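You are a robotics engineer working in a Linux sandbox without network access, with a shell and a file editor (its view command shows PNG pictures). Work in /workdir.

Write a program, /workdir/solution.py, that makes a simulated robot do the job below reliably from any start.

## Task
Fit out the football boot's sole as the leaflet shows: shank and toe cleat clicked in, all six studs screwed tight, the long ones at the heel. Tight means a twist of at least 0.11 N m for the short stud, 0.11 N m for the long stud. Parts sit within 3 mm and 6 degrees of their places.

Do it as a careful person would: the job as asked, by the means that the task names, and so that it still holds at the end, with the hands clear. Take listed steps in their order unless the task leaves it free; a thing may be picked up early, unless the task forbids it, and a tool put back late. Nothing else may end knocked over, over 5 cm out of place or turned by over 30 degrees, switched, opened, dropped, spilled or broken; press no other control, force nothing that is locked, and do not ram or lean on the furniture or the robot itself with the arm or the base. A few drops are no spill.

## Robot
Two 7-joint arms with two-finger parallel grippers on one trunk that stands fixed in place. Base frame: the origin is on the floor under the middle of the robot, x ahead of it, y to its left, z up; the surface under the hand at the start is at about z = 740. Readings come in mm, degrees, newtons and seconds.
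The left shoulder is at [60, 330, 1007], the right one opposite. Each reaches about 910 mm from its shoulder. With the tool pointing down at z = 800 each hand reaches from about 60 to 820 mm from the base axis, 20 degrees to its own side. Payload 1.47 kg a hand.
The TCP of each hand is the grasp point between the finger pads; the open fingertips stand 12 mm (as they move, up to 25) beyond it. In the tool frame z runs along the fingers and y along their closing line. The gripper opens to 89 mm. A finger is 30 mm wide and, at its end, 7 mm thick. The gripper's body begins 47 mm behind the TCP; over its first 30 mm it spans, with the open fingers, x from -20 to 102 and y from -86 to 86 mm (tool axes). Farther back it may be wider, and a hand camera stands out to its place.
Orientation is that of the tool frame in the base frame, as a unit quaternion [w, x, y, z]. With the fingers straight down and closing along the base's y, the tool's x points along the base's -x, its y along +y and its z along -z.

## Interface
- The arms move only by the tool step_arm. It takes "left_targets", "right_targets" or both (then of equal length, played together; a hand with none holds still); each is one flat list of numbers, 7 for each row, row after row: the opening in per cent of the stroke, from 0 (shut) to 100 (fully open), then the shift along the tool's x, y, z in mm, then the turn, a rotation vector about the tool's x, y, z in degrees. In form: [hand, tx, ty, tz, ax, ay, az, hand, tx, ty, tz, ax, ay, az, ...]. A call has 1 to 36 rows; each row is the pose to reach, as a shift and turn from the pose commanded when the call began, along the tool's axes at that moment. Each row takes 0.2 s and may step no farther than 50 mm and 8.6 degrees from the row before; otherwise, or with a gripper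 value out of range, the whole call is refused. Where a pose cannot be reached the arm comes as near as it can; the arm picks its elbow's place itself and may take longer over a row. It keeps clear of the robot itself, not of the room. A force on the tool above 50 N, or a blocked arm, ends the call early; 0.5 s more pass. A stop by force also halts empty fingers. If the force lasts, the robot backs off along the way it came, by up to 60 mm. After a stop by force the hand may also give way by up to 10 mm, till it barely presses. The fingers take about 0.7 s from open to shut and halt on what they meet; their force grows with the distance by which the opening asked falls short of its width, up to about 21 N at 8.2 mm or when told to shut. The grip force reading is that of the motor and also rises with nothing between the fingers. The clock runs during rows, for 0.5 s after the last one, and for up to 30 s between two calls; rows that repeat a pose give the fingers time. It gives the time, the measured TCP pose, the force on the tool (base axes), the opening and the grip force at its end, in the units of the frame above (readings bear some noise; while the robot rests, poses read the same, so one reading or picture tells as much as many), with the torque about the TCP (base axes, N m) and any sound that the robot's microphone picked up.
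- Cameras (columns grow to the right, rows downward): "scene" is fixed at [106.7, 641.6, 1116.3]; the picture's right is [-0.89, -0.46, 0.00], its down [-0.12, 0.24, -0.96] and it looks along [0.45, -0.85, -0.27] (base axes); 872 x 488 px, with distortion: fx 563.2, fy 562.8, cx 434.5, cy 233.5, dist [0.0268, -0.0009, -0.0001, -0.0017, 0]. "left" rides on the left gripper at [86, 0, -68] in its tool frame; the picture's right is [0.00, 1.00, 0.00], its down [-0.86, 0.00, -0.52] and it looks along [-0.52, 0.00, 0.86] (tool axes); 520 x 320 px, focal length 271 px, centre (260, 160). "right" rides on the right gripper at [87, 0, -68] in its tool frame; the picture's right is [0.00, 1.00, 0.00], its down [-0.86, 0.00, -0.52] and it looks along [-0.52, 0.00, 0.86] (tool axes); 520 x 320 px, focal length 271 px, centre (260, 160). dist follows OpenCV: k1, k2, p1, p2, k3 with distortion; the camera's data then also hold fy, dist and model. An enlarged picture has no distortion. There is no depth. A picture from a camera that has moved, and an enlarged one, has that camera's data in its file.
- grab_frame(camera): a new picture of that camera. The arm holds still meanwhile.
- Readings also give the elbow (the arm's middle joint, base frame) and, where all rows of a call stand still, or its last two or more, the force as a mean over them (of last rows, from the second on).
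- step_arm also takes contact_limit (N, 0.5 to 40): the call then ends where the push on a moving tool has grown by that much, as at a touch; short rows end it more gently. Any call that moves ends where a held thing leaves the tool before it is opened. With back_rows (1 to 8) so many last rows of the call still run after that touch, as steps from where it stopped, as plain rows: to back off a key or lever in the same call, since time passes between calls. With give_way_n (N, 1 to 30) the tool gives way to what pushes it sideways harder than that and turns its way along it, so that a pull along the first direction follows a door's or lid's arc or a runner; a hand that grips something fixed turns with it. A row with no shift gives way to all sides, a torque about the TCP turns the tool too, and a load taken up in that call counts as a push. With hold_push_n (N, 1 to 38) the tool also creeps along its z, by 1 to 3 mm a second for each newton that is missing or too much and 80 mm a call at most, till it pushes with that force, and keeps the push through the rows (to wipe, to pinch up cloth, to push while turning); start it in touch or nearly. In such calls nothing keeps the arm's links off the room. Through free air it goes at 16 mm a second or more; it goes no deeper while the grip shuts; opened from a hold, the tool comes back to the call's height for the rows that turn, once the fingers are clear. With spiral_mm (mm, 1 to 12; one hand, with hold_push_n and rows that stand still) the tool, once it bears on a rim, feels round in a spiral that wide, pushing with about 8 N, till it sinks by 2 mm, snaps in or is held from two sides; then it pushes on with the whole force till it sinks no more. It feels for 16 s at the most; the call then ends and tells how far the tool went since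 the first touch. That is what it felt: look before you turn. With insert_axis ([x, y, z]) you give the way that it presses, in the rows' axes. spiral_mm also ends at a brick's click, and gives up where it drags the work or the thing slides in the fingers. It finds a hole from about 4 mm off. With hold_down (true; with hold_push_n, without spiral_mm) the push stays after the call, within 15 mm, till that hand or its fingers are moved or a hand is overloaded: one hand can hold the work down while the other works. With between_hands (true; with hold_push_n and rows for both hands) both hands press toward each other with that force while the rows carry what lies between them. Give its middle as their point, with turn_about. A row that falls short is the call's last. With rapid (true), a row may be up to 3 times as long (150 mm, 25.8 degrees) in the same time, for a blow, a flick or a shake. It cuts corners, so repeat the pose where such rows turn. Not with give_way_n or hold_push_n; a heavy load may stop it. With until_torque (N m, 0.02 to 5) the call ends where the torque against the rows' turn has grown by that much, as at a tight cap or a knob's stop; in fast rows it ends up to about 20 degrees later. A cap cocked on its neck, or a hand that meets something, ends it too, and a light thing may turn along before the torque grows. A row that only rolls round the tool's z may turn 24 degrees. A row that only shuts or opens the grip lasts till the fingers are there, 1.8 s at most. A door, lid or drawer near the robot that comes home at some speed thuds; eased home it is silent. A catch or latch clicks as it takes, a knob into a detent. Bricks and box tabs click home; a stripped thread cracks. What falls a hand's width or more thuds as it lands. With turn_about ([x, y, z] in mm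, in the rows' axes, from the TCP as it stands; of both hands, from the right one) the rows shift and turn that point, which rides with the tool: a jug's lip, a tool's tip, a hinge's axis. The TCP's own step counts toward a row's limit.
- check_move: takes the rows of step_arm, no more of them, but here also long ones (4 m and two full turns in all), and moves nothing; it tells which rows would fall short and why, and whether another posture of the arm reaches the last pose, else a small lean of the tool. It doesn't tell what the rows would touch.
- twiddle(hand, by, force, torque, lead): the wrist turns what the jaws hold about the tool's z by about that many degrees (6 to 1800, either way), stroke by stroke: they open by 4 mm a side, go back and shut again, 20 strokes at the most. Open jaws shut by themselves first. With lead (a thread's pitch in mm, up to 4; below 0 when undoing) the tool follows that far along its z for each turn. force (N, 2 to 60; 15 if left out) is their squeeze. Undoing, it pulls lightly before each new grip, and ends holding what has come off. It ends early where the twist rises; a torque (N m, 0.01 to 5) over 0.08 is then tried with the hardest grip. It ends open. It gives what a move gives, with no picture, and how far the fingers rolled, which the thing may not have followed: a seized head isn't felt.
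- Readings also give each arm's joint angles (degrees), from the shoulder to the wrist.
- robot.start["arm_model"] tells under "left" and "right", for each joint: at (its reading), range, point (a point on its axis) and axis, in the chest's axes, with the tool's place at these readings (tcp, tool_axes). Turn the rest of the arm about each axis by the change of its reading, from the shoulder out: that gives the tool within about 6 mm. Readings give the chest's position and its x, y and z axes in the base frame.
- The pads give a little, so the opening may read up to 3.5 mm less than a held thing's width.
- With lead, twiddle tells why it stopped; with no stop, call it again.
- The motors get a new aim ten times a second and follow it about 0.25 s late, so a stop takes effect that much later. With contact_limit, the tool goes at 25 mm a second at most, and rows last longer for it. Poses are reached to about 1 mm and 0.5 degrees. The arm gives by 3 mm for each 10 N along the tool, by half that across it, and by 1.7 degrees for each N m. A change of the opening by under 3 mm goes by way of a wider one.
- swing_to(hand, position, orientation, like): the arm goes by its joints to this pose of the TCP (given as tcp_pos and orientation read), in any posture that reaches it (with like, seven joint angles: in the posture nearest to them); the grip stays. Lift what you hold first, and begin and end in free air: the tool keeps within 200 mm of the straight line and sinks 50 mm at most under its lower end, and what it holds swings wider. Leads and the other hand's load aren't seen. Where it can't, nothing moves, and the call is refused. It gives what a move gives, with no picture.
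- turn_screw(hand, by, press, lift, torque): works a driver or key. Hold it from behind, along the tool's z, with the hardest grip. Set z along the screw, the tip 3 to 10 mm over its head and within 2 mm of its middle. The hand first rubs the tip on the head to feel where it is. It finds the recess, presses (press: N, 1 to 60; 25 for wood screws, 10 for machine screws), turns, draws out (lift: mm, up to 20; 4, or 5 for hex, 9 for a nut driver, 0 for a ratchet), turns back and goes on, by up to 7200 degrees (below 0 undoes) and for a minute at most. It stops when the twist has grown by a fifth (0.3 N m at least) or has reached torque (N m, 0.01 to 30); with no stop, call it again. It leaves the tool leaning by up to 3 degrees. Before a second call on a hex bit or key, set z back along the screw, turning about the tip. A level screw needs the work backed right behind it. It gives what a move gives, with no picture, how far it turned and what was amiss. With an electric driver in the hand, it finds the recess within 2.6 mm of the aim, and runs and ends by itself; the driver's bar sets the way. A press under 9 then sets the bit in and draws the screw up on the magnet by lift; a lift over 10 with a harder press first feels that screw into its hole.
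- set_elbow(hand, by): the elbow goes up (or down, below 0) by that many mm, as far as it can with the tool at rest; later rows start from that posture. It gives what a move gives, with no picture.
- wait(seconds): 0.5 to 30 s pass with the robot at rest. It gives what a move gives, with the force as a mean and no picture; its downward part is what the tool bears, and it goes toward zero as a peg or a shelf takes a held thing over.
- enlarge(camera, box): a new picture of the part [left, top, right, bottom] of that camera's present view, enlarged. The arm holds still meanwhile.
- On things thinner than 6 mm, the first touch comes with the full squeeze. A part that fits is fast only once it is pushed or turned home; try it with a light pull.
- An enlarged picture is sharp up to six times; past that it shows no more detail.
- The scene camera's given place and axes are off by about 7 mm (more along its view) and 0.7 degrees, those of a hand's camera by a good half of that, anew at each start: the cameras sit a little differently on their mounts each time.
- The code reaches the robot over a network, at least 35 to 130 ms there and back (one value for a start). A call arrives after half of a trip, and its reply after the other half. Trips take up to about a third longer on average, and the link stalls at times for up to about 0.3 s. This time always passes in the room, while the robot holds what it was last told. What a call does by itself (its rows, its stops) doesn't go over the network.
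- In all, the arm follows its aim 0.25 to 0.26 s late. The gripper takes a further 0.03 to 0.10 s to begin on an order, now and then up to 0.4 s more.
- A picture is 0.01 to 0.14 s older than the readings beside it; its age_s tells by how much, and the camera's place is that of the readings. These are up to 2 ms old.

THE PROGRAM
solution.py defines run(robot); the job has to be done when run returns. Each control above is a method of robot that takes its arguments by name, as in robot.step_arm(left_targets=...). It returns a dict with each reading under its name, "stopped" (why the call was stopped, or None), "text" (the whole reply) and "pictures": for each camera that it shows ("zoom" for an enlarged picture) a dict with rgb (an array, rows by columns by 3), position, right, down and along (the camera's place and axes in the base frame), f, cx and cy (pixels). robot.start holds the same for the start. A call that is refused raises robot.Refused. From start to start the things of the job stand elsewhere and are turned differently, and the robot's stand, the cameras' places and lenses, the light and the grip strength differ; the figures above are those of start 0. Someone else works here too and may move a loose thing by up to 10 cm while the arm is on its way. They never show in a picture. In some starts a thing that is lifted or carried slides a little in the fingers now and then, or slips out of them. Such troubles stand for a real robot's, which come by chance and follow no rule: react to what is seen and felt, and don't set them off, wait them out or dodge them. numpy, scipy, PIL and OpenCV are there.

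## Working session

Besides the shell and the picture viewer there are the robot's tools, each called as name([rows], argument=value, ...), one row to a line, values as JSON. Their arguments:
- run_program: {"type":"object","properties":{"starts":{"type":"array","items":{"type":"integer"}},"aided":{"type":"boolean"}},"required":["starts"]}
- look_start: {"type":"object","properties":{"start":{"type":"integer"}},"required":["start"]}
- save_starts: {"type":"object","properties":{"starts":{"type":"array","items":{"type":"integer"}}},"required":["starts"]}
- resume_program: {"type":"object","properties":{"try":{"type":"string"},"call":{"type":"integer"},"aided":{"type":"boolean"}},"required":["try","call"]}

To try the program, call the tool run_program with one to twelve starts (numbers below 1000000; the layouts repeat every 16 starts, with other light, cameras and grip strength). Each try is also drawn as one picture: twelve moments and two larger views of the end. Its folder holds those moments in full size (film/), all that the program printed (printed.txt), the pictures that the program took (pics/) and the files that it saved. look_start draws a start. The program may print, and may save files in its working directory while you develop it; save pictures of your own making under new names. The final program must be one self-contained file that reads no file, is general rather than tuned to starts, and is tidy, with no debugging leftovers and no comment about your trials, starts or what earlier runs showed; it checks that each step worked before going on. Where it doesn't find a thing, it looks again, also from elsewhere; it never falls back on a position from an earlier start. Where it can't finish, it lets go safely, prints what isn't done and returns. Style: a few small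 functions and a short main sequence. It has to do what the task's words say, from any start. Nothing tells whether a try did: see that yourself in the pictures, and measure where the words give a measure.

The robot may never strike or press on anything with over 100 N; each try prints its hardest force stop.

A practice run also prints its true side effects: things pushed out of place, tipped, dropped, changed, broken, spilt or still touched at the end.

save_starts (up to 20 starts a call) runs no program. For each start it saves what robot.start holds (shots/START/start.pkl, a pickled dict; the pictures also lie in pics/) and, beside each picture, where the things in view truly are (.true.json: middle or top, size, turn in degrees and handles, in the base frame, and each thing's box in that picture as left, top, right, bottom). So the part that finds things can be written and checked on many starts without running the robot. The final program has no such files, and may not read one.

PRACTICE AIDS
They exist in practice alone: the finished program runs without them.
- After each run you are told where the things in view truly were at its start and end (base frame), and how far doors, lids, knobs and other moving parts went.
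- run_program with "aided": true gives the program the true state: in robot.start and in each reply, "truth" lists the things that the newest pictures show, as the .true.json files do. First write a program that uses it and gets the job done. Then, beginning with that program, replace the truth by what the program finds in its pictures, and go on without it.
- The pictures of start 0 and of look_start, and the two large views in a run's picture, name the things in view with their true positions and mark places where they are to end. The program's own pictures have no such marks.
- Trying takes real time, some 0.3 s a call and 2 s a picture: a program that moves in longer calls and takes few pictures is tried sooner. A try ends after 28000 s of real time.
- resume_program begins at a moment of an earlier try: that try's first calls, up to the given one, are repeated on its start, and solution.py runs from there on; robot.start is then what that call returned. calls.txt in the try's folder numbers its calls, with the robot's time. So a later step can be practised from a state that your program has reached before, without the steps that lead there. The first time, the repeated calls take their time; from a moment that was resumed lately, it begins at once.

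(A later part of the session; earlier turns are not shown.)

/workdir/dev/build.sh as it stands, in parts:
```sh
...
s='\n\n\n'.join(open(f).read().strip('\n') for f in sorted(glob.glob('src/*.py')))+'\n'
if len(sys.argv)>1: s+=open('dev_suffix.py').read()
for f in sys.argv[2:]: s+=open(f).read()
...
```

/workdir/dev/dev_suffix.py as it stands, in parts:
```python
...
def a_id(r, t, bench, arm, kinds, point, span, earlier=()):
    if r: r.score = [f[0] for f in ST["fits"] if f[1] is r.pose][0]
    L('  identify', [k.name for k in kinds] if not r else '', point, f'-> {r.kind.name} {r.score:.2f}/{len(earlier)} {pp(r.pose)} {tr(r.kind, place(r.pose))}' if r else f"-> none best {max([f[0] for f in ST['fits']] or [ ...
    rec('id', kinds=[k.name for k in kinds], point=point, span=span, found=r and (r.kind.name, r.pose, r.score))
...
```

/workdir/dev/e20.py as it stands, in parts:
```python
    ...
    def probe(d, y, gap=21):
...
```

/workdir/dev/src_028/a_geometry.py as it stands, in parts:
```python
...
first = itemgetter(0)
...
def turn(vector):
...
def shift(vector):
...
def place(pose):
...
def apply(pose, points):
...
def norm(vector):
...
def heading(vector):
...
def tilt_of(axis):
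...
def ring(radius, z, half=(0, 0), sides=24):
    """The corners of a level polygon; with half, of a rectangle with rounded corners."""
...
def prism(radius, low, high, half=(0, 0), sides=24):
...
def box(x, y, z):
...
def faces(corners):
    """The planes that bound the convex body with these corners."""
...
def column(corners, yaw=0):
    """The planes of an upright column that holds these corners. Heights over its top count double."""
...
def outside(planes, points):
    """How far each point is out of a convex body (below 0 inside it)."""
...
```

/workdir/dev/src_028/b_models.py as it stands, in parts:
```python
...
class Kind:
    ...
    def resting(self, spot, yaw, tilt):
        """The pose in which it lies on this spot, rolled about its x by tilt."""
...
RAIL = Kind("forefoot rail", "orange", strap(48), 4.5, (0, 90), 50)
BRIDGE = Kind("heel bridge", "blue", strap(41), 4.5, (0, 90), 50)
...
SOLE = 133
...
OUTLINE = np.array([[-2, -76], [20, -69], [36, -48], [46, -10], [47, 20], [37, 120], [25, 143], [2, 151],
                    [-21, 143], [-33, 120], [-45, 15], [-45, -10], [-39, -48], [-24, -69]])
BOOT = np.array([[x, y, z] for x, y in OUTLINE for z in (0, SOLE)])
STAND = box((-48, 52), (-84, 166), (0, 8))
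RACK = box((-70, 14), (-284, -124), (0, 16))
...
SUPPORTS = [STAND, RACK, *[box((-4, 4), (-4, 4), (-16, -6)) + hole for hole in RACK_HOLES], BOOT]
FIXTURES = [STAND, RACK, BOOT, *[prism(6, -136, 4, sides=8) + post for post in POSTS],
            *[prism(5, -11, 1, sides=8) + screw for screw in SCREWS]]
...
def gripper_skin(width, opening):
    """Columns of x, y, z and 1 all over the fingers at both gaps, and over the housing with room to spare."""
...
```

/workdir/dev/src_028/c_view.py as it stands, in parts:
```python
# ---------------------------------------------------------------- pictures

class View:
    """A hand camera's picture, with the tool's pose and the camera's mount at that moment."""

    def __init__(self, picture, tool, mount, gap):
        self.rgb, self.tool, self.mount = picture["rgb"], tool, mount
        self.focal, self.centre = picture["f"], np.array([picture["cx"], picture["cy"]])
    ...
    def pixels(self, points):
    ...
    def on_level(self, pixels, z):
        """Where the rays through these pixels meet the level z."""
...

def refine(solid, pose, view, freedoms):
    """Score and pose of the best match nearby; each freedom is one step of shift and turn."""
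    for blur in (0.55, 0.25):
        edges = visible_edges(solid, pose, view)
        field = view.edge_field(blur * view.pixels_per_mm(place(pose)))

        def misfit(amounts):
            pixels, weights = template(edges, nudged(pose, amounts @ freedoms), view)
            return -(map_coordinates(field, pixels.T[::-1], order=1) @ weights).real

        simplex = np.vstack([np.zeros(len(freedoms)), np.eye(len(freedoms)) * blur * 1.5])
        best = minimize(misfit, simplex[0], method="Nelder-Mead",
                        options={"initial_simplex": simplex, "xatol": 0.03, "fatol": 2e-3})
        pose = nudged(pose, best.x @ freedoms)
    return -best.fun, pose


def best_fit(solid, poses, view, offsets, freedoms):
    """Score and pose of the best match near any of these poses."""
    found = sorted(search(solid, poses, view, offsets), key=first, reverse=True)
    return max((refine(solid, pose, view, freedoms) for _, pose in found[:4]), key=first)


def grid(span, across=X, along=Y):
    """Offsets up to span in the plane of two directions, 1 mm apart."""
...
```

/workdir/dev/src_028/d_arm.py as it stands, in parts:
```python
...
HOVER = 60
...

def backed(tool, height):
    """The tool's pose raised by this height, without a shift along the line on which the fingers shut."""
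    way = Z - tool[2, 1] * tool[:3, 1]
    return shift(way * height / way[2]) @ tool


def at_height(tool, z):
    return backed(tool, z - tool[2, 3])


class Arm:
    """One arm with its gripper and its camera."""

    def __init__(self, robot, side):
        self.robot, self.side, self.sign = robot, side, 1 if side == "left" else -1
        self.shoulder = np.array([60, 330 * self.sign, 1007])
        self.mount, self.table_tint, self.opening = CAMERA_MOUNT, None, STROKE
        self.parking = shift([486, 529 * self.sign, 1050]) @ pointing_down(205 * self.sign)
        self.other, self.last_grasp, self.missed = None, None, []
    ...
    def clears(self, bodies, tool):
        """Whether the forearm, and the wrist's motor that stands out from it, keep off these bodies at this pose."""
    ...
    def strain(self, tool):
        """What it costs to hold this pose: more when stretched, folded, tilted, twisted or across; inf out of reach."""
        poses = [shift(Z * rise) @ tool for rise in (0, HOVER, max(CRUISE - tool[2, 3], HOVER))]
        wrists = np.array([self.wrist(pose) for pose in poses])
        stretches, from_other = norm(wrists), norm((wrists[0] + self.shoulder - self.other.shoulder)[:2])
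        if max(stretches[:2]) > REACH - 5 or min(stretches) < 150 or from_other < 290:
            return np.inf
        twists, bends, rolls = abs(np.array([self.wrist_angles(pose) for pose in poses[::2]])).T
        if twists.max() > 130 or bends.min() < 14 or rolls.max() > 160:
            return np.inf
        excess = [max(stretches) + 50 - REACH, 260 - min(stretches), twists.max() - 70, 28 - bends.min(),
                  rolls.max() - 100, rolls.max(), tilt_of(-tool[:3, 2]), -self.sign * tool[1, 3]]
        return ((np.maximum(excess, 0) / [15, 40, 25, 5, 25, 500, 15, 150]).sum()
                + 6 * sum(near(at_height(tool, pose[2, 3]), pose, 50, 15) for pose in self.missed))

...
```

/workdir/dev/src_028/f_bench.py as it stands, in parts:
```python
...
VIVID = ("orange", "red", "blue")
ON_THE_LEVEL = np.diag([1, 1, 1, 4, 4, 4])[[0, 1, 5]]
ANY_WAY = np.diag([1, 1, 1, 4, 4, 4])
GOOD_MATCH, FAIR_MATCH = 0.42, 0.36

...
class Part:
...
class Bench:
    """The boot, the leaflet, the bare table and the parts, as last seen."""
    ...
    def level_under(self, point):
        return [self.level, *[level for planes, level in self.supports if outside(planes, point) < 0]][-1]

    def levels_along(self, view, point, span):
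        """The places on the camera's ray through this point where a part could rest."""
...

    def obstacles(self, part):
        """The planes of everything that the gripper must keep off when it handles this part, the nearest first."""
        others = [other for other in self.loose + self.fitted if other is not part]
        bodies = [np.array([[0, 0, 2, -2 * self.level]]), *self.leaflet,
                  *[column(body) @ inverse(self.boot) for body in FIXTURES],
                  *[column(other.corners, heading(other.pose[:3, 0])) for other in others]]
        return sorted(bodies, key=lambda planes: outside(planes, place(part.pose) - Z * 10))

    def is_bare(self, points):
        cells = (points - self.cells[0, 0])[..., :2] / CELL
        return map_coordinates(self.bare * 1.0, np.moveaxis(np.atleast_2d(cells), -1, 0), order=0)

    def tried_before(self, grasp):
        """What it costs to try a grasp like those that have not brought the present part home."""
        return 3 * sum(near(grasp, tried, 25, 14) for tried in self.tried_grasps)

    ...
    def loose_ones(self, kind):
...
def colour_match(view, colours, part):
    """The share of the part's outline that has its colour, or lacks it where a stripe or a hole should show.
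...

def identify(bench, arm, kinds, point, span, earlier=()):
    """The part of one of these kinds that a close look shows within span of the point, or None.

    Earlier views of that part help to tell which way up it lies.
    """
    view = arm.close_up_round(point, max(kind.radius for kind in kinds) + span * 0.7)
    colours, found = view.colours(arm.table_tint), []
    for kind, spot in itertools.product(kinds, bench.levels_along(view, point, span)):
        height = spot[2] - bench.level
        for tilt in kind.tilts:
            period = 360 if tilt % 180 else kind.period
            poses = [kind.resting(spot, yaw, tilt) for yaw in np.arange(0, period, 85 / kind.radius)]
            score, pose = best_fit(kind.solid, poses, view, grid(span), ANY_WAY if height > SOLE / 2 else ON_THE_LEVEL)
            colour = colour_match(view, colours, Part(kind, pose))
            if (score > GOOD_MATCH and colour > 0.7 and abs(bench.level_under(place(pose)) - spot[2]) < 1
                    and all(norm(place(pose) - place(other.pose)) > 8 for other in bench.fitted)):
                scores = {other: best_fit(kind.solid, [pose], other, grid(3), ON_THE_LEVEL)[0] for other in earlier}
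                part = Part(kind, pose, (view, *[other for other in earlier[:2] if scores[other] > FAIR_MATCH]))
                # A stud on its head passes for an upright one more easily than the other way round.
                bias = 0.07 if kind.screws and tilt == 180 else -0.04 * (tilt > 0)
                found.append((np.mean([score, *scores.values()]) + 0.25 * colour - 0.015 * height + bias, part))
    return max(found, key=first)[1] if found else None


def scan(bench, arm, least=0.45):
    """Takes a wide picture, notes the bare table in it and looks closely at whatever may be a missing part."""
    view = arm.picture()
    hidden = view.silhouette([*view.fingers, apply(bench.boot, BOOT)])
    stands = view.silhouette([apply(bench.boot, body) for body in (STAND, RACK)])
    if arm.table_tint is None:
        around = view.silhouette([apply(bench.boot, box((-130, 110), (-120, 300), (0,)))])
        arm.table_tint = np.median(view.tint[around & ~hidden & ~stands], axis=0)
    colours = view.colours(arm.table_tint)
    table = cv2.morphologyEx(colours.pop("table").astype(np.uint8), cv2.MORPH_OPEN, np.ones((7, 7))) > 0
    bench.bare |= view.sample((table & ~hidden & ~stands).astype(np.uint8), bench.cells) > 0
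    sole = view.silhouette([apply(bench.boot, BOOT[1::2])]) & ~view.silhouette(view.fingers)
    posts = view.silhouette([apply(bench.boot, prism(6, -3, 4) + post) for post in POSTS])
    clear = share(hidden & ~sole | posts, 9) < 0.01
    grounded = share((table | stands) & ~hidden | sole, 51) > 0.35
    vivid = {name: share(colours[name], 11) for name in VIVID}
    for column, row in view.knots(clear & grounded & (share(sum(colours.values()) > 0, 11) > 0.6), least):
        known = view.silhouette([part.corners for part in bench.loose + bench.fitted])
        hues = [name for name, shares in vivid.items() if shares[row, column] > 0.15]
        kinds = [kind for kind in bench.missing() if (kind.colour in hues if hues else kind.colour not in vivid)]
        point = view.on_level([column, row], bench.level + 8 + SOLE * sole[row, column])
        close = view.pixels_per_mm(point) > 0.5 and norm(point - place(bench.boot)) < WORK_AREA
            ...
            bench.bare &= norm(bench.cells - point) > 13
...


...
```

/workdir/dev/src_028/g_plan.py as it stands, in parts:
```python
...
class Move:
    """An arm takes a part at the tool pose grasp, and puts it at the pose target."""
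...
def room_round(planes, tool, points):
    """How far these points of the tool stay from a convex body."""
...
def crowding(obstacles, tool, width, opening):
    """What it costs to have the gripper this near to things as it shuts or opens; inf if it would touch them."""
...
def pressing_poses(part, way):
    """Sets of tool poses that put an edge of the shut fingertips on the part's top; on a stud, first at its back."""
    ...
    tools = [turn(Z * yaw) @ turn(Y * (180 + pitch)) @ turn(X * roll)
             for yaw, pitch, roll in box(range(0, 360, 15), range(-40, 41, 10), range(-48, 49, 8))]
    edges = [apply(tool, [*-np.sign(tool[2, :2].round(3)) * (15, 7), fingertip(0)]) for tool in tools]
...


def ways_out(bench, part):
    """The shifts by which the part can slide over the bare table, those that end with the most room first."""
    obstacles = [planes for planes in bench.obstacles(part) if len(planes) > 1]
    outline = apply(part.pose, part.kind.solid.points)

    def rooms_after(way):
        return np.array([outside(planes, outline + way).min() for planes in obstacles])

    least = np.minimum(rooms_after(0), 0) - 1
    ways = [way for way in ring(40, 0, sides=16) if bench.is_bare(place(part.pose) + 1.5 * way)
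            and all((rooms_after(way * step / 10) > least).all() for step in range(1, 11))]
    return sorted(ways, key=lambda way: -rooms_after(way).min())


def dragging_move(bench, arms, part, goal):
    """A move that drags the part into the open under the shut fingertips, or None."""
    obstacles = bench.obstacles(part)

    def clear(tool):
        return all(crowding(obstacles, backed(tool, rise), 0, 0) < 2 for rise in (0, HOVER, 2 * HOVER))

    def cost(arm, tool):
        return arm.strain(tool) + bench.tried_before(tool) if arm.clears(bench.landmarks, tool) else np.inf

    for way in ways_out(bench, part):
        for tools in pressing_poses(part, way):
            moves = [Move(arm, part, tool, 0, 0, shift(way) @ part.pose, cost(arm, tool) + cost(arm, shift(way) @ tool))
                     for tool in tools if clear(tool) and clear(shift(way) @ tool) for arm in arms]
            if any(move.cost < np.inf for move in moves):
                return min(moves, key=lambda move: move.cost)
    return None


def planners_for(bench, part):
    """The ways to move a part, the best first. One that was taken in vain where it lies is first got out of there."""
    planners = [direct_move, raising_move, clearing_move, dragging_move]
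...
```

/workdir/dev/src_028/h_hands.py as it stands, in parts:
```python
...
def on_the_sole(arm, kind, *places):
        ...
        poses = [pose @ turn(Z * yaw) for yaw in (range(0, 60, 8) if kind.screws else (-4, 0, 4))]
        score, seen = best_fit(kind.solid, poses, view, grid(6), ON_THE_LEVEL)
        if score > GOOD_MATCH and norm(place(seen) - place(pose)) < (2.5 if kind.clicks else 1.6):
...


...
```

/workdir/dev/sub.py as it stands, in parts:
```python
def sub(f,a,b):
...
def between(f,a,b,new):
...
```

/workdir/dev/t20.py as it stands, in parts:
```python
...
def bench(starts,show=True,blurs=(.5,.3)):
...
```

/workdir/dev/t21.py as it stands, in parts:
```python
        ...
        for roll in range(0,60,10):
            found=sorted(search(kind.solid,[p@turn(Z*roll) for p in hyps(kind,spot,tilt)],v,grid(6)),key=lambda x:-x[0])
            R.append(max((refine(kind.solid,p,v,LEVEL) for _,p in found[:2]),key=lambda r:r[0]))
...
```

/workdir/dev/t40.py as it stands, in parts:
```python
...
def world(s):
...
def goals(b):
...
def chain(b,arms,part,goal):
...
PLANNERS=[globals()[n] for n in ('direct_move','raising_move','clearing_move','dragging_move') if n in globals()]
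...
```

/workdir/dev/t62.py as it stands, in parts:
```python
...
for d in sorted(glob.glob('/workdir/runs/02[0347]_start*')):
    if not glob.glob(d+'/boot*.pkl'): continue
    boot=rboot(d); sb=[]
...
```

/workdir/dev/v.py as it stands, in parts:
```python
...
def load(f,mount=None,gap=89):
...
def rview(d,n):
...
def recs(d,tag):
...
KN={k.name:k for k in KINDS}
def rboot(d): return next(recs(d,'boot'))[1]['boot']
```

View /tmp/m.png

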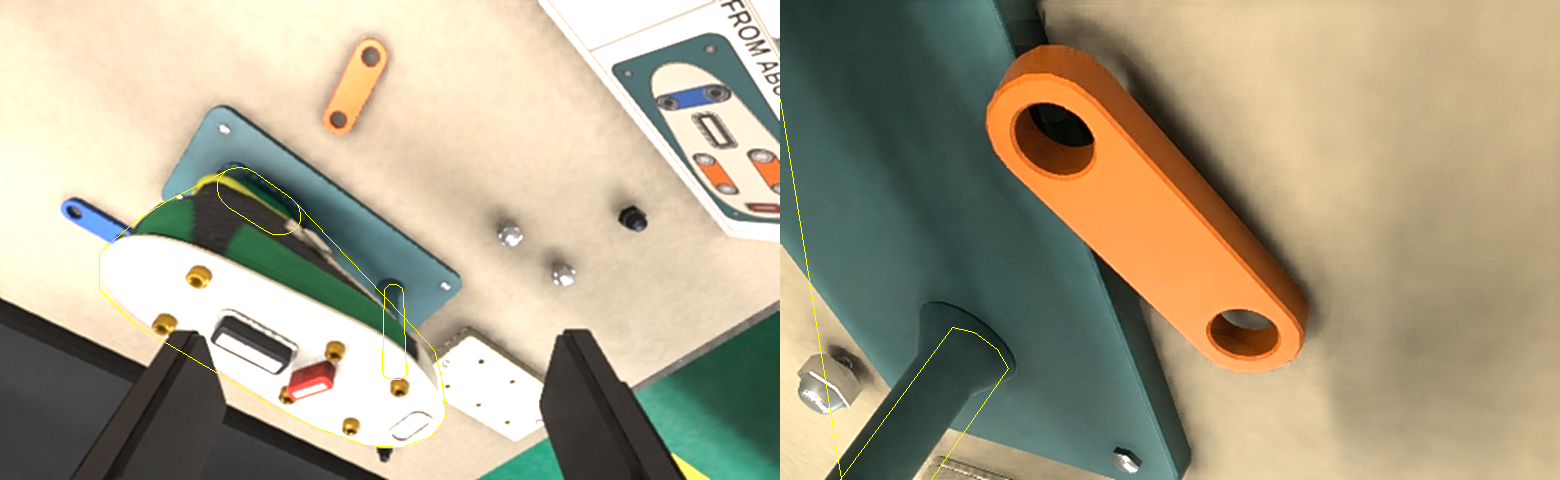

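```bash
cd /workdir/dev; python3 - <<'P'
from sub import *
f='src/b_models.py'
sub(f,'''BOOT = np.array([[x, y, z] for x, y in OUTLINE for z in (0, SOLE)])
''','''TREAD = OUTLINE @ [X, Y] + Z * SOLE
BOOT = np.vstack([TREAD, TREAD - Z * 33, ring(19, 8, (0, 16)) + [2, 104, 0]])
PROP = prism(12, 8, 100, sides=8) + [2, -37, 0]
''')
sub(f,'FIXTURES = [STAND, RACK, BOOT, *[prism(6, -136, 4','FIXTURES = [STAND, RACK, PROP, BOOT, *[prism(6, -3, 4')
f='src/d_arm.py'
between(f,'def backed(','class Arm','''def backed(tool, height):
    """The tool's pose raised by this height, at first without a shift along the line on which the fingers shut."""
    way = Z - tool[2, 1] * tool[:3, 1]
    return at_height(shift(way * min(height, HOVER) / way[2]) @ tool, tool[2, 3] + height)


def at_height(tool, z):
    return shift(Z * (z - tool[2, 3])) @ tool


''')
f='src/f_bench.py'
sub(f,'''        return [self.level, *[level for planes, level in self.supports if outside(planes, point) < 0]][-1]
''','''        return [self.level, *[z for planes, z in self.supports if outside(planes, point) < 0 and z < point[2] + 40]][-1]
''')
between(f,'    def obstacles(','    def is_bare','''    def obstacles(self, part, overhangs=False):
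        """The planes of everything that the gripper must keep off when it handles this part, the nearest first.

        Without overhangs, the room under a thing counts as taken too.
        """
        things = [(apply(self.boot, body), self.boot) for body in FIXTURES]
        things += [(other.corners, other.pose) for other in self.loose + self.fitted if other is not part]
        bodies = [faces(corners) if overhangs else column(corners, heading(pose[:3, 0])) for corners, pose in things]
        bodies += [np.array([[0, 0, 2, -2 * self.level]]), *self.leaflet]
        return sorted(bodies, key=lambda planes: outside(planes, place(part.pose) - Z * 10))

''')
between(f,'def identify(','def scan(','''def matches(kind, view, spot, span, on_sole):
    """Score, bias and pose of the best match near the spot for each way that a part can rest, or lean on something."""
    found = []
    for tilt in kind.tilts:
        period = 360 if tilt % 180 else kind.period
        poses = [kind.resting(spot, yaw, tilt) for yaw in np.arange(0, period, 85 / kind.radius)]
        score, pose = best_fit(kind.solid, poses, view, grid(span), ANY_WAY if on_sole else ON_THE_LEVEL)
        # A stud on its head passes for an upright one more easily than the other way round.
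        found.append((score, 0.07 if kind.screws and tilt == 180 else -0.04 * (tilt > 0), pose))
    if not kind.screws and FAIR_MATCH < max(map(first, found)) < CLEAR_MATCH:
        poses = [pose @ turn(lean) for *_, pose in found for lean in box(range(-40, 41, 20), range(-39, 40, 13), (0,))]
        score, pose = best_fit(kind.solid, poses, view, grid(6), ANY_WAY)
        found.append((score - 0.15, 0, pose))
    for score, bias, pose in found:
        sunk = spot[2] - apply(pose, kind.corners)[:, 2].min()
        rests = view.on_level(view.pixels(place(pose)), pose[2, 3] + (max(sunk, 0) if on_sole else sunk))
        yield score, bias, shift(rests - place(pose)) @ pose


def identify(bench, arm, kinds, point, span, earlier=()):
    """The part of one of these kinds that a close look shows within span of the point, or None.

    Earlier views of that part help to tell which way up it lies.
    """
    view = arm.close_up_round(point, max(kind.radius for kind in kinds) + span * 0.7)
    colours, found = view.colours(arm.table_tint), []
    for kind, spot in itertools.product(kinds, bench.levels_along(view, point, span)):
        height = spot[2] - bench.level
        for score, bias, pose in matches(kind, view, spot, span, height > SOLE / 2):
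            colour = colour_match(view, colours, Part(kind, pose))
            if (score > GOOD_MATCH and colour > 0.7 and abs(bench.level_under(place(pose)) - spot[2]) < 1
                    and all(norm(place(pose) - place(other.pose)) > 8 for other in bench.fitted)):
                scores = {other: best_fit(kind.solid, [pose], other, grid(3), ON_THE_LEVEL)[0] for other in earlier}
                part = Part(kind, pose, (view, *[other for other in earlier[:2] if scores[other] > FAIR_MATCH]))
                found.append((np.mean([score, *scores.values()]) + 0.25 * colour - 0.015 * height + bias, part))
    return max(found, key=first)[1] if found else None


''')
sub(f,'GOOD_MATCH, FAIR_MATCH = 0.42, 0.36','CLEAR_MATCH, GOOD_MATCH, FAIR_MATCH = 0.64, 0.42, 0.36')
sub(f,'apply(bench.boot, BOOT[1::2])','apply(bench.boot, TREAD)')
P
cat > t67.py <<'P'
# re-run identify on saved views of non-stud parts with score<0.66 or none; compare with truth
from v import *
import sys
class FA:
    def close_up_round(self,p,r): return self.v
for d in sorted(glob.glob('/workdir/runs/02[3478]_start*'))[int(sys.argv[1])::2]:
    if not glob.glob(d+'/boot*.pkl'): continue
    b=Bench(rboot(d)); cnt={}
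    for n,r in recs(d,'id'):
        ks=[KN[k] for k in r['kinds'] if 'stud' not in k]
        if not ks or (r['found'] and ('stud' in r['found'][0] or r['found'][2]>0.64)): continue
        try: v=rview(d,n)
        except Exception: continue
        T=[t for t in v.meta['truth'] if any(k.name in t['name'] for k in ks) and norm(np.array(t['centre'])-r['point'])<45]
        if not T: continue
        t=T[0]; key=tuple(t['centre']); cnt[key]=cnt.get(key,0)+1
        if cnt[key]>3: continue
        a=FA(); a.v=v; a.table_tint=v.meta['tint']
        p=identify(b,a,ks,r['point'],r['span'])
        o=r['found']; f=lambda pose: 'e%.0f t%.0f'%(norm((place(pose)-t['centre'])[:2]),tilt_of(pose[:3,2]))
        old,new=(f(o[1]) if o else None),(f(p.pose) if p else None)
        odd=min(abs(t['tilt']-x) for x in (0,90,180))>5
        if old!=new or odd or not p: print(d[-12:].replace('_start','/'),n,t['name'][-5:],(np.array(t['centre'])-place(b.boot)).round().astype(int).tolist(),'t%.0f'%t['tilt'],old,'->',new,flush=True)
P
export OMP_NUM_THREADS=1 OPENBLAS_NUM_THREADS=1; (python3 t67.py 0 > /tmp/a.txt & python3 t67.py 1 > /tmp/b.txt; wait); sort /tmp/a.txt /tmp/b.txt | cut -c1-90
```

```text
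023/129 44  rail [-117, 103, 4] t0 None -> None
023/130 33  rail [-131, 213, 4] t0 None -> None
023/132 42  rail [-150, 245, 4] t0 None -> None
023/132 49  rail [-150, 245, 4] t0 e7 t0 -> e2 t1
023/135 33  rail [-108, 301, 4] t0 None -> None
023/137 33  rail [83, 329, 4] t0 None -> None
023/140 36 shank [117, 278, 6] t0 e0 t0 -> e1 t0
023/141 36 shank [216, 194, 6] t0 None -> None
023/142 147  rail [57, -26, 12] t164 e2 t0 -> e2 t14
023/142 179  rail [57, -26, 12] t164 e2 t0 -> e2 t12
023/142 187  rail [57, -26, 12] t164 e2 t0 -> e2 t13
024/125 36 shank [216, 194, 6] t0 None -> None
024/129 33  rail [-153, 226, 4] t0 None -> e1 t1
024/129 45  rail [-117, 103, 4] t0 None -> None
024/136 179 ridge [-16, 291, 4] t0 None -> None
024/138 35  rail [-76, 352, 4] t0 None -> None
024/138 40  rail [-76, 352, 4] t0 None -> None
024/148 42  rail [-150, 245, 4] t0 None -> None
027/209 187  rail [-12, 35, 142] t139 e9 t84 -> e1 t41
027/209 190  rail [-12, 35, 142] t139 e0 t92 -> e0 t40
027/209 211  rail [169, 232, 4] t180 None -> None
027/209 239  rail [169, 232, 4] t180 None -> None
027/209 247  rail [169, 232, 4] t180 None -> None
027/210 120 cleat [165, 93, 7] t180 e1 t180 -> e1 t177
027/210 123 cleat [165, 93, 7] t180 e1 t180 -> e1 t178
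027/210 146 cleat [-39, 345, 6] t90 e3 t90 -> e3 t87
027/210 279  rail [-103, 3, 4] t180 e66 t0 -> e70 t2
027/210 33  rail [-131, 213, 4] t0 None -> None
027/212 41  rail [-150, 245, 4] t0 None -> None
027/213 98 shank [94, 150, 13] t20 e1 t0 -> e1 t19
027/215 123 shank [4, 105, 140] t13 None -> None
027/215 33  rail [-108, 301, 4] t0 None -> None
027/216 113 cleat [-87, 331, 7] t180 None -> None
027/216 126 cleat [-87, 331, 7] t180 e3 t180 -> e2 t174
027/216 130 cleat [-87, 331, 7] t180 e1 t180 -> e1 t175
027/217 224 cleat [174, 113, 6] t90 e2 t90 -> e2 t88
027/217 299  rail [64, 188, 9] t9 e1 t0 -> e1 t0
027/217 33  rail [84, 329, 4] t0 None -> None
027/217 334  rail [-5, 108, 142] t34 None -> None
027/217 336  rail [-5, 108, 142] t34 e1 t8 -> e0 t32
027/217 338  rail [-5, 108, 142] t34 e12 t17 -> None
027/217 341  rail [64, 188, 9] t9 e1 t0 -> e1 t10
027/217 377  rail [64, 188, 9] t9 e2 t0 -> e1 t12
027/217 416  rail [65, 188, 9] t9 e1 t0 -> e2 t16
027/217 421  rail [65, 188, 9] t9 e1 t0 -> e1 t9
027/219 194  rail [-28, 242, 9] t9 e1 t0 -> e1 t9
027/219 231  rail [-29, 242, 9] t10 e3 t0 -> e1 t11
027/219 234  rail [-29, 242, 9] t10 e1 t0 -> e0 t10
027/219 271  rail [-30, 243, 9] t9 e2 t0 -> e0 t10
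027/219 274  rail [-30, 243, 9] t9 e1 t0 -> e1 t9
027/219 33  rail [-121, 217, 4] t0 e5 t0 -> e0 t2
027/220 124 shank [44, 142, 15] t0 None -> None
027/220 225 cleat [203, 85, 7] t0 None -> None
027/220 38 cleat [173, 249, 7] t0 None -> None
027/220 395  rail [-22, 39, 141] t24 e1 t11 -> e1 t23
027/220 474  rail [185, 33, 4] t0 None -> None
027/220 501  rail [69, 11, 9] t14 e1 t0 -> e0 t13
027/220 516  rail [69, 11, 9] t14 None -> None
027/220 519  rail [69, 11, 9] t14 e1 t0 -> e1 t18
027/220 857  rail [70, 11, 9] t14 None -> None
027/220 860  rail [70, 11, 9] t14 None -> None
027/220 862  rail [70, 11, 9] t14 None -> None
027/221 35 shank [216, 194, 6] t0 None -> None
027/223 300  rail [16, 39, 147] t163 None -> None
027/223 351  rail [-124, 198, 4] t180 None -> e1 t3
027/223 451 ridge [-53, 191, 4] t180 None -> None
028/208 169 cleat [-74, 33, 8] t40 None -> None
028/208 172 cleat [-74, 33, 8] t40 None -> None
028/208 174 cleat [-74, 33, 8] t40 None -> None
028/208 42  rail [168, 176, 4] t0 None -> None
028/210 250 ridge [-46, 181, 4] t0 None -> None
028/210 33  rail [-131, 213, 4] t0 None -> None
028/211 192 cleat [-7, 277, 6] t90 e2 t180 -> e3 t85
028/211 195 cleat [-7, 277, 6] t90 e3 t90 -> e2 t85
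028/211 90 shank [73, 46, 6] t180 e1 t180 -> e1 t172
028/211 93 shank [73, 46, 6] t180 e1 t180 -> e2 t178
028/212 250 shank [-91, 460, 8] t90 e3 t90 -> e2 t87
028/212 41  rail [-150, 245, 4] t0 None -> None
028/212 494 cleat [209, -69, 14] t90 None -> None
028/212 504 cleat [209, -69, 14] t90 None -> None
028/213 126 cleat [43, 84, 15] t90 None -> e4 t90
028/213 204 cleat [43, 84, 15] t90 None -> e1 t90
028/213 209 cleat [43, 84, 15] t90 None -> e3 t142
028/214 387 ridge [-10, 127, 137] t180 None -> None
028/215 178 cleat [-132, 19, 6] t90 e2 t90 -> e2 t85
028/215 279  rail [3, 37, 148] t19 None -> None
028/215 284  rail [3, 37, 148] t19 e3 t3 -> e1 t19
028/215 292  rail [3, 37, 148] t19 e2 t2 -> e1 t19
028/215 322  rail [2, 37, 148] t19 None -> None
028/215 325  rail [2, 37, 148] t19 None -> None
028/215 33  rail [-108, 301, 4] t0 None -> None
028/215 354  rail [2, 37, 148] t19 None -> None
028/215 452  rail [-115, 17, 4] t180 None -> None
028/215 512 ridge [24, 168, 12] t17 e4 t0 -> e1 t17
028/215 515 ridge [24, 168, 12] t17 None -> e2 t18
028/215 518 ridge [24, 168, 12] t17 e3 t0 -> e1 t17
028/216 116 shank [25, 283, 6] t180 e1 t180 -> e1 t178
028/216 137 shank [84, 374, 8] t90 None -> None
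028/216 144 shank [84, 374, 8] t90 e2 t90 -> e2 t87
028/216 440  rail [-76, 26, 9] t172 e3 t0 -> e2 t9
028/216 447  rail [-76, 26, 9] t172 e1 t0 -> e1 t9
028/216 485  rail [-76, 27, 9] t171 e3 t0 -> e2 t8
028/216 492  rail [-76, 27, 9] t171 e0 t0 -> e1 t9
028/216 513  rail [-120, -33, 4] t0 None -> None
028/217 305  rail [40, 101, 13] t0 None -> None
028/217 320  rail [40, 101, 13] t0 None -> e2 t0
028/217 33  rail [84, 329, 4] t0 None -> None
028/217 345  rail [40, 101, 13] t0 None -> e2 t0
028/217 99 shank [-95, 271, 6] t180 e1 t180 -> e1 t178
028/218 118 shank [230, 140, 6] t180 e0 t180 -> e0 t178
028/218 127 shank [191, 149, 6] t180 e1 t180 -> e1 t179
028/218 155 shank [20, 299, 6] t180 e1 t180 -> e1 t179
028/218 160 shank [20, 299, 6] t180 e0 t180 -> e1 t128
028/218 165 shank [20, 299, 6] t180 e1 t180 -> e1 t179
028/218 194 shank [160, 209, 8] t90 None -> None
028/218 239 shank [160, 365, 6] t180 None -> None
028/218 245 shank [160, 365, 6] t180 e1 t180 -> e1 t178
028/218 307 shank [161, 364, 6] t180 None -> None
028/218 313 shank [161, 364, 6] t180 e1 t180 -> e1 t178
028/218 35  rail [-76, 352, 4] t0 None -> None
028/220 38 cleat [173, 249, 7] t0 None -> None
028/223 177 cleat [192, 2, 6] t90 e2 t90 -> e2 t87
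```

```bash
cd /workdir/dev; python3 - <<'P'
from sub import *
f='src/f_bench.py'
between(f,'def matches(','def identify(','''def matches(kind, view, spot, span, on_sole):
    """Score, bias and pose of the best match near the spot for each way that a part can rest, or lean on something."""
    def leaning(poses, offsets):
        pose = best_fit(kind.solid, poses, view, offsets, ANY_WAY)[1]
        sunk = max(spot[2] - apply(pose, kind.corners)[:, 2].min(), -20 if on_sole else -np.inf)
        pose[:3, 3] = view.on_level(view.pixels(place(pose)), pose[2, 3] + (max(sunk, 0) if on_sole else sunk))
        return refine(kind.solid, pose, view, ON_THE_LEVEL)

    found = []
    for tilt in kind.tilts:
        period = 360 if tilt % 180 else kind.period
        poses = [kind.resting(spot, yaw, tilt) for yaw in np.arange(0, period, 85 / kind.radius)]
        score, pose = leaning(poses, grid(span)) if on_sole else best_fit(kind.solid, poses, view, grid(span))
        # A stud on its head passes for an upright one more easily than the other way round.
        found.append((score, 0.07 if kind.screws and tilt == 180 else -0.04 * (tilt > 0), pose))
    if not kind.screws and FAIR_MATCH < max(map(first, found)) < CLEAR_MATCH:
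        leans = box(range(-40, 41, 20), range(-39, 40, 13), (0,))
        score, pose = leaning([pose @ turn(lean) for *_, pose in found for lean in leans], grid(6))
        found.append((score - 0.1, -0.06, pose))
    return found


''')
sub(f,'''        sunk = max(spot[2] - apply(pose, kind.corners)[:, 2].min(), -20 if on_sole else -np.inf)
''','''        sunk = spot[2] - apply(pose, kind.corners)[:, 2].min()
''')
sub('src/c_view.py','def best_fit(solid, poses, view, offsets, freedoms):','def best_fit(solid, poses, view, offsets, freedoms=ON_THE_LEVEL):')
sub('src/c_view.py','def refine(solid, pose, view, freedoms):','def refine(solid, pose, view, freedoms=ON_THE_LEVEL):')
sub(f,'return refine(kind.solid, pose, view, ON_THE_LEVEL)','return refine(kind.solid, pose, view)')
sub(f,'grid(3), ON_THE_LEVEL)','grid(3))')
sub('src/h_hands.py','grid(6), ON_THE_LEVEL)','grid(6))')
sub(f,'''ON_THE_LEVEL = np.diag([1, 1, 1, 4, 4, 4])[[0, 1, 5]]
ANY_WAY = np.diag([1, 1, 1, 4, 4, 4])
''','')
sub('src/c_view.py','''pictures

class View''','''pictures

ANY_WAY = np.diag([1, 1, 1, 4, 4, 4])
ON_THE_LEVEL = ANY_WAY[[0, 1, 5]]


class View''')
sub('t67.py','<45]','<r["span"]+2]')
sub('t67.py',"if old!=new or odd or not p:","if old!=new or not p:")
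sub('dev_suffix.py','''[f[0] for f in ST["fits"] if f[1] is r.pose][0]''','''([f[0] for f in ST["fits"] if f[1] is r.pose] or [refine(r.kind.solid, r.pose, r.views[0])[0]])[0]''')
P
export OMP_NUM_THREADS=1 OPENBLAS_NUM_THREADS=1; (python3 t67.py 0 > /tmp/a.txt & python3 t67.py 1 > /tmp/b.txt; wait); sort /tmp/a.txt /tmp/b.txt | cut -c1-90 | sed 's/  */ /g; s/, /,/g'
```

```text
023/129 44 rail [-117,103,4] t0 None -> None
023/130 33 rail [-131,213,4] t0 None -> None
023/140 36 shank [117,278,6] t0 e0 t0 -> e1 t0
023/141 36 shank [216,194,6] t0 None -> None
023/142 147 rail [57,-26,12] t164 e2 t0 -> e1 t14
023/142 179 rail [57,-26,12] t164 e2 t0 -> e2 t12
023/142 187 rail [57,-26,12] t164 e2 t0 -> e2 t13
024/125 36 shank [216,194,6] t0 None -> None
024/129 33 rail [-153,226,4] t0 None -> e1 t1
024/129 45 rail [-117,103,4] t0 None -> None
024/138 40 rail [-76,352,4] t0 None -> None
027/209 190 rail [-12,35,142] t139 e0 t92 -> e0 t40
027/209 211 rail [169,232,4] t180 None -> None
027/210 33 rail [-131,213,4] t0 None -> None
027/213 98 shank [94,150,13] t20 e1 t0 -> e1 t19
027/216 113 cleat [-87,331,7] t180 None -> None
027/216 130 cleat [-87,331,7] t180 e1 t180 -> e3 t90
027/217 334 rail [-5,108,142] t34 None -> None
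027/217 338 rail [-5,108,142] t34 e12 t17 -> e0 t32
027/217 341 rail [64,188,9] t9 e1 t0 -> e1 t10
027/217 382 rail [64,188,9] t9 e0 t0 -> e0 t9
027/217 421 rail [65,188,9] t9 e1 t0 -> e1 t9
027/219 194 rail [-28,242,9] t9 e1 t0 -> e1 t9
027/219 231 rail [-29,242,9] t10 e3 t0 -> e1 t11
027/219 234 rail [-29,242,9] t10 e1 t0 -> e0 t10
027/219 271 rail [-30,243,9] t9 e2 t0 -> e0 t10
027/219 274 rail [-30,243,9] t9 e1 t0 -> e1 t9
027/220 124 shank [44,142,15] t0 None -> None
027/220 225 cleat [203,85,7] t0 None -> None
027/220 38 cleat [173,249,7] t0 None -> None
027/220 395 rail [-22,39,141] t24 e1 t11 -> e1 t23
027/220 474 rail [185,33,4] t0 None -> None
027/220 516 rail [69,11,9] t14 None -> None
027/220 519 rail [69,11,9] t14 e1 t0 -> e1 t18
027/220 548 rail [69,11,9] t14 None -> None
027/220 875 rail [70,11,9] t14 e3 t0 -> e1 t15
027/220 881 rail [70,11,9] t14 None -> None
027/220 884 rail [70,11,9] t14 e2 t0 -> e1 t17
027/221 35 shank [216,194,6] t0 None -> None
027/223 451 ridge [-53,191,4] t180 None -> None
028/208 190 cleat [-74,33,8] t40 None -> e1 t40
028/208 191 cleat [-74,33,8] t40 None -> e1 t40
028/208 198 cleat [-74,33,8] t40 None -> e1 t40
028/208 42 rail [168,176,4] t0 None -> None
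028/210 250 ridge [-46,181,4] t0 None -> None
028/210 33 rail [-131,213,4] t0 None -> None
028/212 494 cleat [209,-69,14] t90 None -> None
028/212 504 cleat [209,-69,14] t90 None -> None
028/213 126 cleat [43,84,15] t90 None -> e4 t90
028/213 204 cleat [43,84,15] t90 None -> e1 t90
028/213 209 cleat [43,84,15] t90 None -> e1 t180
028/215 284 rail [3,37,148] t19 e3 t3 -> e1 t19
028/215 292 rail [3,37,148] t19 e2 t2 -> e1 t19
028/215 325 rail [2,37,148] t19 None -> None
028/215 354 rail [2,37,148] t19 None -> None
028/215 452 rail [-115,17,4] t180 None -> None
028/215 512 ridge [24,168,12] t17 e4 t0 -> e1 t17
028/215 515 ridge [24,168,12] t17 None -> e1 t18
028/215 518 ridge [24,168,12] t17 e3 t0 -> e1 t17
028/216 137 shank [84,374,8] t90 None -> None
028/216 440 rail [-76,26,9] t172 e3 t0 -> e2 t9
028/216 447 rail [-76,26,9] t172 e1 t0 -> e1 t9
028/216 485 rail [-76,27,9] t171 e3 t0 -> e2 t8
028/216 492 rail [-76,27,9] t171 e0 t0 -> e0 t9
028/218 194 shank [160,209,8] t90 None -> None
028/218 239 shank [160,365,6] t180 None -> None
028/218 307 shank [161,364,6] t180 None -> None
028/220 38 cleat [173,249,7] t0 None -> None
```

```bash
cd /workdir/dev; python3 - <<'P'
from sub import *
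f='src/g_plan.py'
between(f,'def ways_out(','def planners_for(','''def ways_out(bench, part):
    """The shifts by which the part can slide freely and without a fall, those that end with the most room first."""
    solids, columns = ([planes for planes in bench.obstacles(part, flag) if len(planes) > 1] for flag in (True, False))
    outline = apply(part.pose, part.kind.solid.points)

    def rooms(bodies, way):
        return np.array([outside(planes, outline + way).min() for planes in bodies])

    least = np.minimum(rooms(solids, 0), 0) - 1
    ways = [way for way in ring(40, 0, sides=16) if bench.has_ground(place(part.pose) + 1.5 * way)
            and all((rooms(solids, way * step / 10) > least).all() for step in range(1, 11))]
    return sorted(ways, key=lambda way: -rooms(columns, way).min())


def dragging_move(bench, arms, part, goal):
    """A move that drags the part into the open under the shut fingertips, or None. They may reach under the boot."""
    obstacles = bench.obstacles(part, overhangs=True)

    def clear(tool):
        poses = itertools.chain([tool, shift(Z * 12) @ tool], (backed(tool, rise) for rise in (30, 60, 90, 130)))
        return all(crowding(obstacles, pose, 0, 0) < 2 for pose in poses)

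    def cost(arm, tool):
        return arm.strain(tool) + bench.tried_before(tool) if arm.clears(bench.landmarks, tool) else np.inf

    for way in ways_out(bench, part):
        for tools in pressing_poses(part, way):
            moves = [Move(arm, part, tool, 0, 0, shift(way) @ part.pose, cost(arm, tool) + cost(arm, shift(way) @ tool))
                     for tool in tools if clear(tool) and clear(shift(way) @ tool) for arm in arms]
            if any(move.cost < np.inf for move in moves):
                return min(moves, key=lambda move: move.cost)
    return None


''')
sub('src/f_bench.py','''    def tried_before(''','''    def has_ground(self, point):
        level = self.level_under(point)
        return point[2] - level < 40 and (level > self.level or self.is_bare(point))

    def tried_before(''')
sub('src/d_arm.py','poses = [shift(Z * rise) @ tool for rise in (0, HOVER,','poses = [backed(tool, rise) for rise in (0, HOVER,')
P
cat > t68.py <<'P'
# Monte Carlo: parts on/near the plate; ideal chain of moves
from t40 import *
def rest(b,k,xy,yaw,tilt):
    p=np.array([*xy[:2],b.level+10]); p[2]=b.level_under(p); return Part(k,k.resting(p,yaw,tilt))
for s in map(int,sys.argv[2:]):
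    rng=np.random.default_rng(s); arms,b=world(s); G=list(goals(b)); loose=list(b.loose)
    for n in range(int(sys.argv[1])):
        i=rng.integers(11); k,home,goal=G[i]; b.loose=list(loose); b.fitted=[]
        for kk,h,g in G[:i+1]:
            b.loose.remove(b.loose_ones(kk)[0]); b.fitted.append(Part(kk,h))
        b.fitted.pop()
        while True:
            part=rest(b,k,place(b.boot)+[rng.uniform(-75,80),rng.uniform(-100,185),0],rng.uniform(0,360),rng.choice(k.tilts if k not in (RAIL,BRIDGE) else (0,)))
            if all(outside(p,part.corners).min()>-0.1 for p in b.obstacles(part,True)): break
        txt=f'{s} boot{place(b.boot)[:2].round()} {k.name[-10:]} {(place(part.pose)-place(b.boot))[:2].round()} t{part.tilt:.0f}:'; t0=time.time(); ok=False; b.tried_grasps=[]
        for j in range(8):
            b.loose.append(part)
            for pl in PLANNERS:
                m=pl(b,arms,part,goal)
                if m: break
            b.loose.remove(part)
            if not m: break
            if pl is not dragging_move: txt+=' '+pl.__name__[:3]; ok=True; break
            txt+=f' {m.arm.side[0]}{tilt_of(-m.grasp[:3,2]):.0f}>{(place(m.target)-place(b.boot))[:2].round()}'
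            part=rest(b,k,place(m.target),heading(m.target[:3,0]),part.tilt)
        print('OK ' if ok else 'BAD',re.sub(r'\.(?=[ \]])','',' '.join(txt.split())),'%.0fs'%(time.time()-t0),flush=True)
P
export OMP_NUM_THREADS=1 OPENBLAS_NUM_THREADS=1; (timeout 550 python3 t68.py 4 0 2 4 6 8 > /tmp/a.txt 2>&1 & timeout 550 python3 t68.py 4 1 3 5 7 9 > /tmp/b.txt 2>&1; wait); cat /tmp/a.txt /tmp/b.txt
```

```text
OK  0 boot[ 593 -121] long stud [ 51 160] t180: cle 5s
OK  0 boot[ 593 -121] short stud [ 58 -90] t0: dir 0s
OK  0 boot[ 593 -121] long stud [ 80 180] t180: cle 3s
BAD 0 boot[ 593 -121] short stud [32 11] t90: 27s
BAD 2 boot[593 -71] long stud [-29 132] t39: 28s
OK  2 boot[593 -71] efoot rail [ 38 -46] t0: r51>[ 77 -39] r48>[116 -31] dir 38s
BAD 2 boot[593 -71] short stud [-32 87] t39: 32s
OK  2 boot[593 -71] toe cleat [75 95] t90: l49>[114 102] rai 10s
OK  4 boot[ 493 -121] short stud [ 4 178] t180: cle 7s
BAD 4 boot[ 493 -121] eel bridge [-1 23] t0: 24s
OK  4 boot[ 493 -121] short stud [78 5] t90: cle 9s
OK  4 boot[ 493 -121] long stud [-47 74] t90: r51>[-87 81] rai 40s
BAD 6 boot[443 29] eel bridge [-22 5] t0: 20s
OK  6 boot[443 29] short stud [78 80] t117: cle 4s
BAD 6 boot[443 29] efoot rail [ 30 -65] t0: 7s
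OK  6 boot[443 29] long stud [-74 179] t180: rai 1s
OK  8 boot[443 29] short stud [78 -9] t39: cle 18s
BAD 8 boot[443 29] short stud [-14 25] t180: 17s
BAD 8 boot[443 29] shank [ -1 -31] t0: 10s
OK  8 boot[443 29] toe cleat [-45 132] t0: r49>[-84 140] dir 7s
OK  1 boot[443 29] short stud [ 72 -59] t90: cle 5s
OK  1 boot[443 29] efoot rail [-28 29] t0: l55>[-67 37] cle 16s
BAD 1 boot[443 29] efoot rail [-13 -42] t0: 24s
OK  1 boot[443 29] shank [-32 38] t180: r48>[-71 46] cle 30s
OK  3 boot[493 -21] short stud [-38 128] t0: r49>[-78 136] dir 22s
OK  3 boot[493 -21] shank [ 39 -68] t180: cle 21s
BAD 3 boot[493 -21] short stud [-31 85] t180: 25s
OK  3 boot[493 -21] long stud [-75 177] t39: dir 0s
BAD 5 boot[543 29] short stud [50 47] t180: 37s
BAD 5 boot[543 29] long stud [-16 16] t0: 26s
OK  5 boot[543 29] shank [80 86] t0: cle 9s
OK  5 boot[543 29] efoot rail [ 76 156] t0: cle 10s
OK  7 boot[643 -21] long stud [ 64 121] t104: l49>[103 129] cle 14s
OK  7 boot[643 -21] shank [ 60 -98] t0: dir 0s
OK  7 boot[643 -21] toe cleat [-35 27] t90: r49>[-75 19] cle 7s
OK  7 boot[643 -21] short stud [ 79 126] t39: cle 11s
BAD 9 boot[543 -71] eel bridge [-31 72] t0: 16s
OK  9 boot[543 -71] long stud [-71 25] t180: cle 5s
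OK  9 boot[543 -71] long stud [-74 137] t0: dir 0s
OK  9 boot[543 -71] efoot rail [ 40 -20] t0: r51>[ 79 -28] cle 16s
```

```bash
cd /workdir/dev; python3 - <<'P'
from sub import *
sub('src/b_models.py','TREAD - Z * 33, ring(19, 8, (0, 16))','TREAD - Z * 27, ring(16, 8, (0, 18))')
sub('src/g_plan.py','range(-48, 49, 8)','range(-64, 65, 8)')
P
cat > t64.py <<'P'
from v import *
P=pickle.load(open('/workdir/runs/029_start215/probe.pkl','rb'))
print(np.array([room_round(faces(BOOT),T,gripper_skin(0,0)) for T,s in P]).reshape(6,6).round())
P
export OMP_NUM_THREADS=1 OPENBLAS_NUM_THREADS=1; python3 t64.py; (timeout 560 python3 t68.py 4 0 2 4 6 8 > /tmp/a.txt 2>&1 & timeout 560 python3 t68.py 4 1 3 5 7 9 > /tmp/b.txt 2>&1; wait); cat /tmp/a.txt /tmp/b.txt | grep "BAD\|>"
```

```text
[[ -5. -10.  -8.  -6.  -3.  -4.]
 [ -7.  -8.  -6.  -4.  -3.  -8.]
 [ -6.  -7.  -7.  -7.  -7.  -9.]
 [ -7.  -6.  -7.  -8. -14.  -8.]
 [ -2.  -6.  -8.  -6. -12.  -9.]
 [ -6.  -7.  -3.  -4. -11. -15.]]
BAD 0 boot[ 593 -121] short stud [32 11] t90: 28s
OK  2 boot[593 -71] long stud [-29 132] t39: l64>[-68 124] dir 10s
OK  2 boot[593 -71] efoot rail [ 38 -46] t0: r65>[ 77 -39] r48>[116 -31] dir 20s
BAD 2 boot[593 -71] short stud [-32 87] t39: 25s
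OK  2 boot[593 -71] toe cleat [75 95] t90: l58>[114 102] rai 8s
BAD 4 boot[ 493 -121] eel bridge [-17 129] t0: 20s
OK  4 boot[ 493 -121] short stud [ 28 -62] t90: r55>[ 20 -101] cle 14s
BAD 4 boot[ 493 -121] short stud [30 36] t90: 22s
OK  6 boot[443 29] eel bridge [-22 5] t0: r56>[-61 -3] l41>[-83 31] cle 29s
BAD 6 boot[443 29] efoot rail [ 30 -65] t0: 11s
BAD 8 boot[443 29] short stud [-14 25] t180: 32s
BAD 8 boot[443 29] shank [ -1 -31] t0: 15s
OK  8 boot[443 29] toe cleat [-45 132] t0: l57>[-84 140] dir 13s
OK  1 boot[443 29] efoot rail [-28 29] t0: l57>[-67 37] cle 16s
OK  1 boot[443 29] efoot rail [-13 -42] t0: l58>[-46 -20] l49>[-85 -12] cle 28s
OK  1 boot[443 29] shank [-32 38] t180: l57>[-71 46] cle 21s
OK  3 boot[493 -21] short stud [-38 128] t0: l64>[-78 136] dir 13s
BAD 3 boot[493 -21] short stud [-31 85] t180: 19s
BAD 5 boot[543 29] short stud [50 47] t180: 30s
BAD 5 boot[543 29] long stud [-16 16] t0: 18s
OK  7 boot[643 -21] long stud [ 64 121] t104: l56>[103 129] cle 11s
OK  7 boot[643 -21] toe cleat [-35 27] t90: r58>[-75 19] cle 9s
OK  9 boot[543 -71] eel bridge [-31 72] t0: r57>[-70 80] cle 28s
OK  9 boot[543 -71] efoot rail [ 40 -20] t0: r51>[ 79 -28] cle 24s
```

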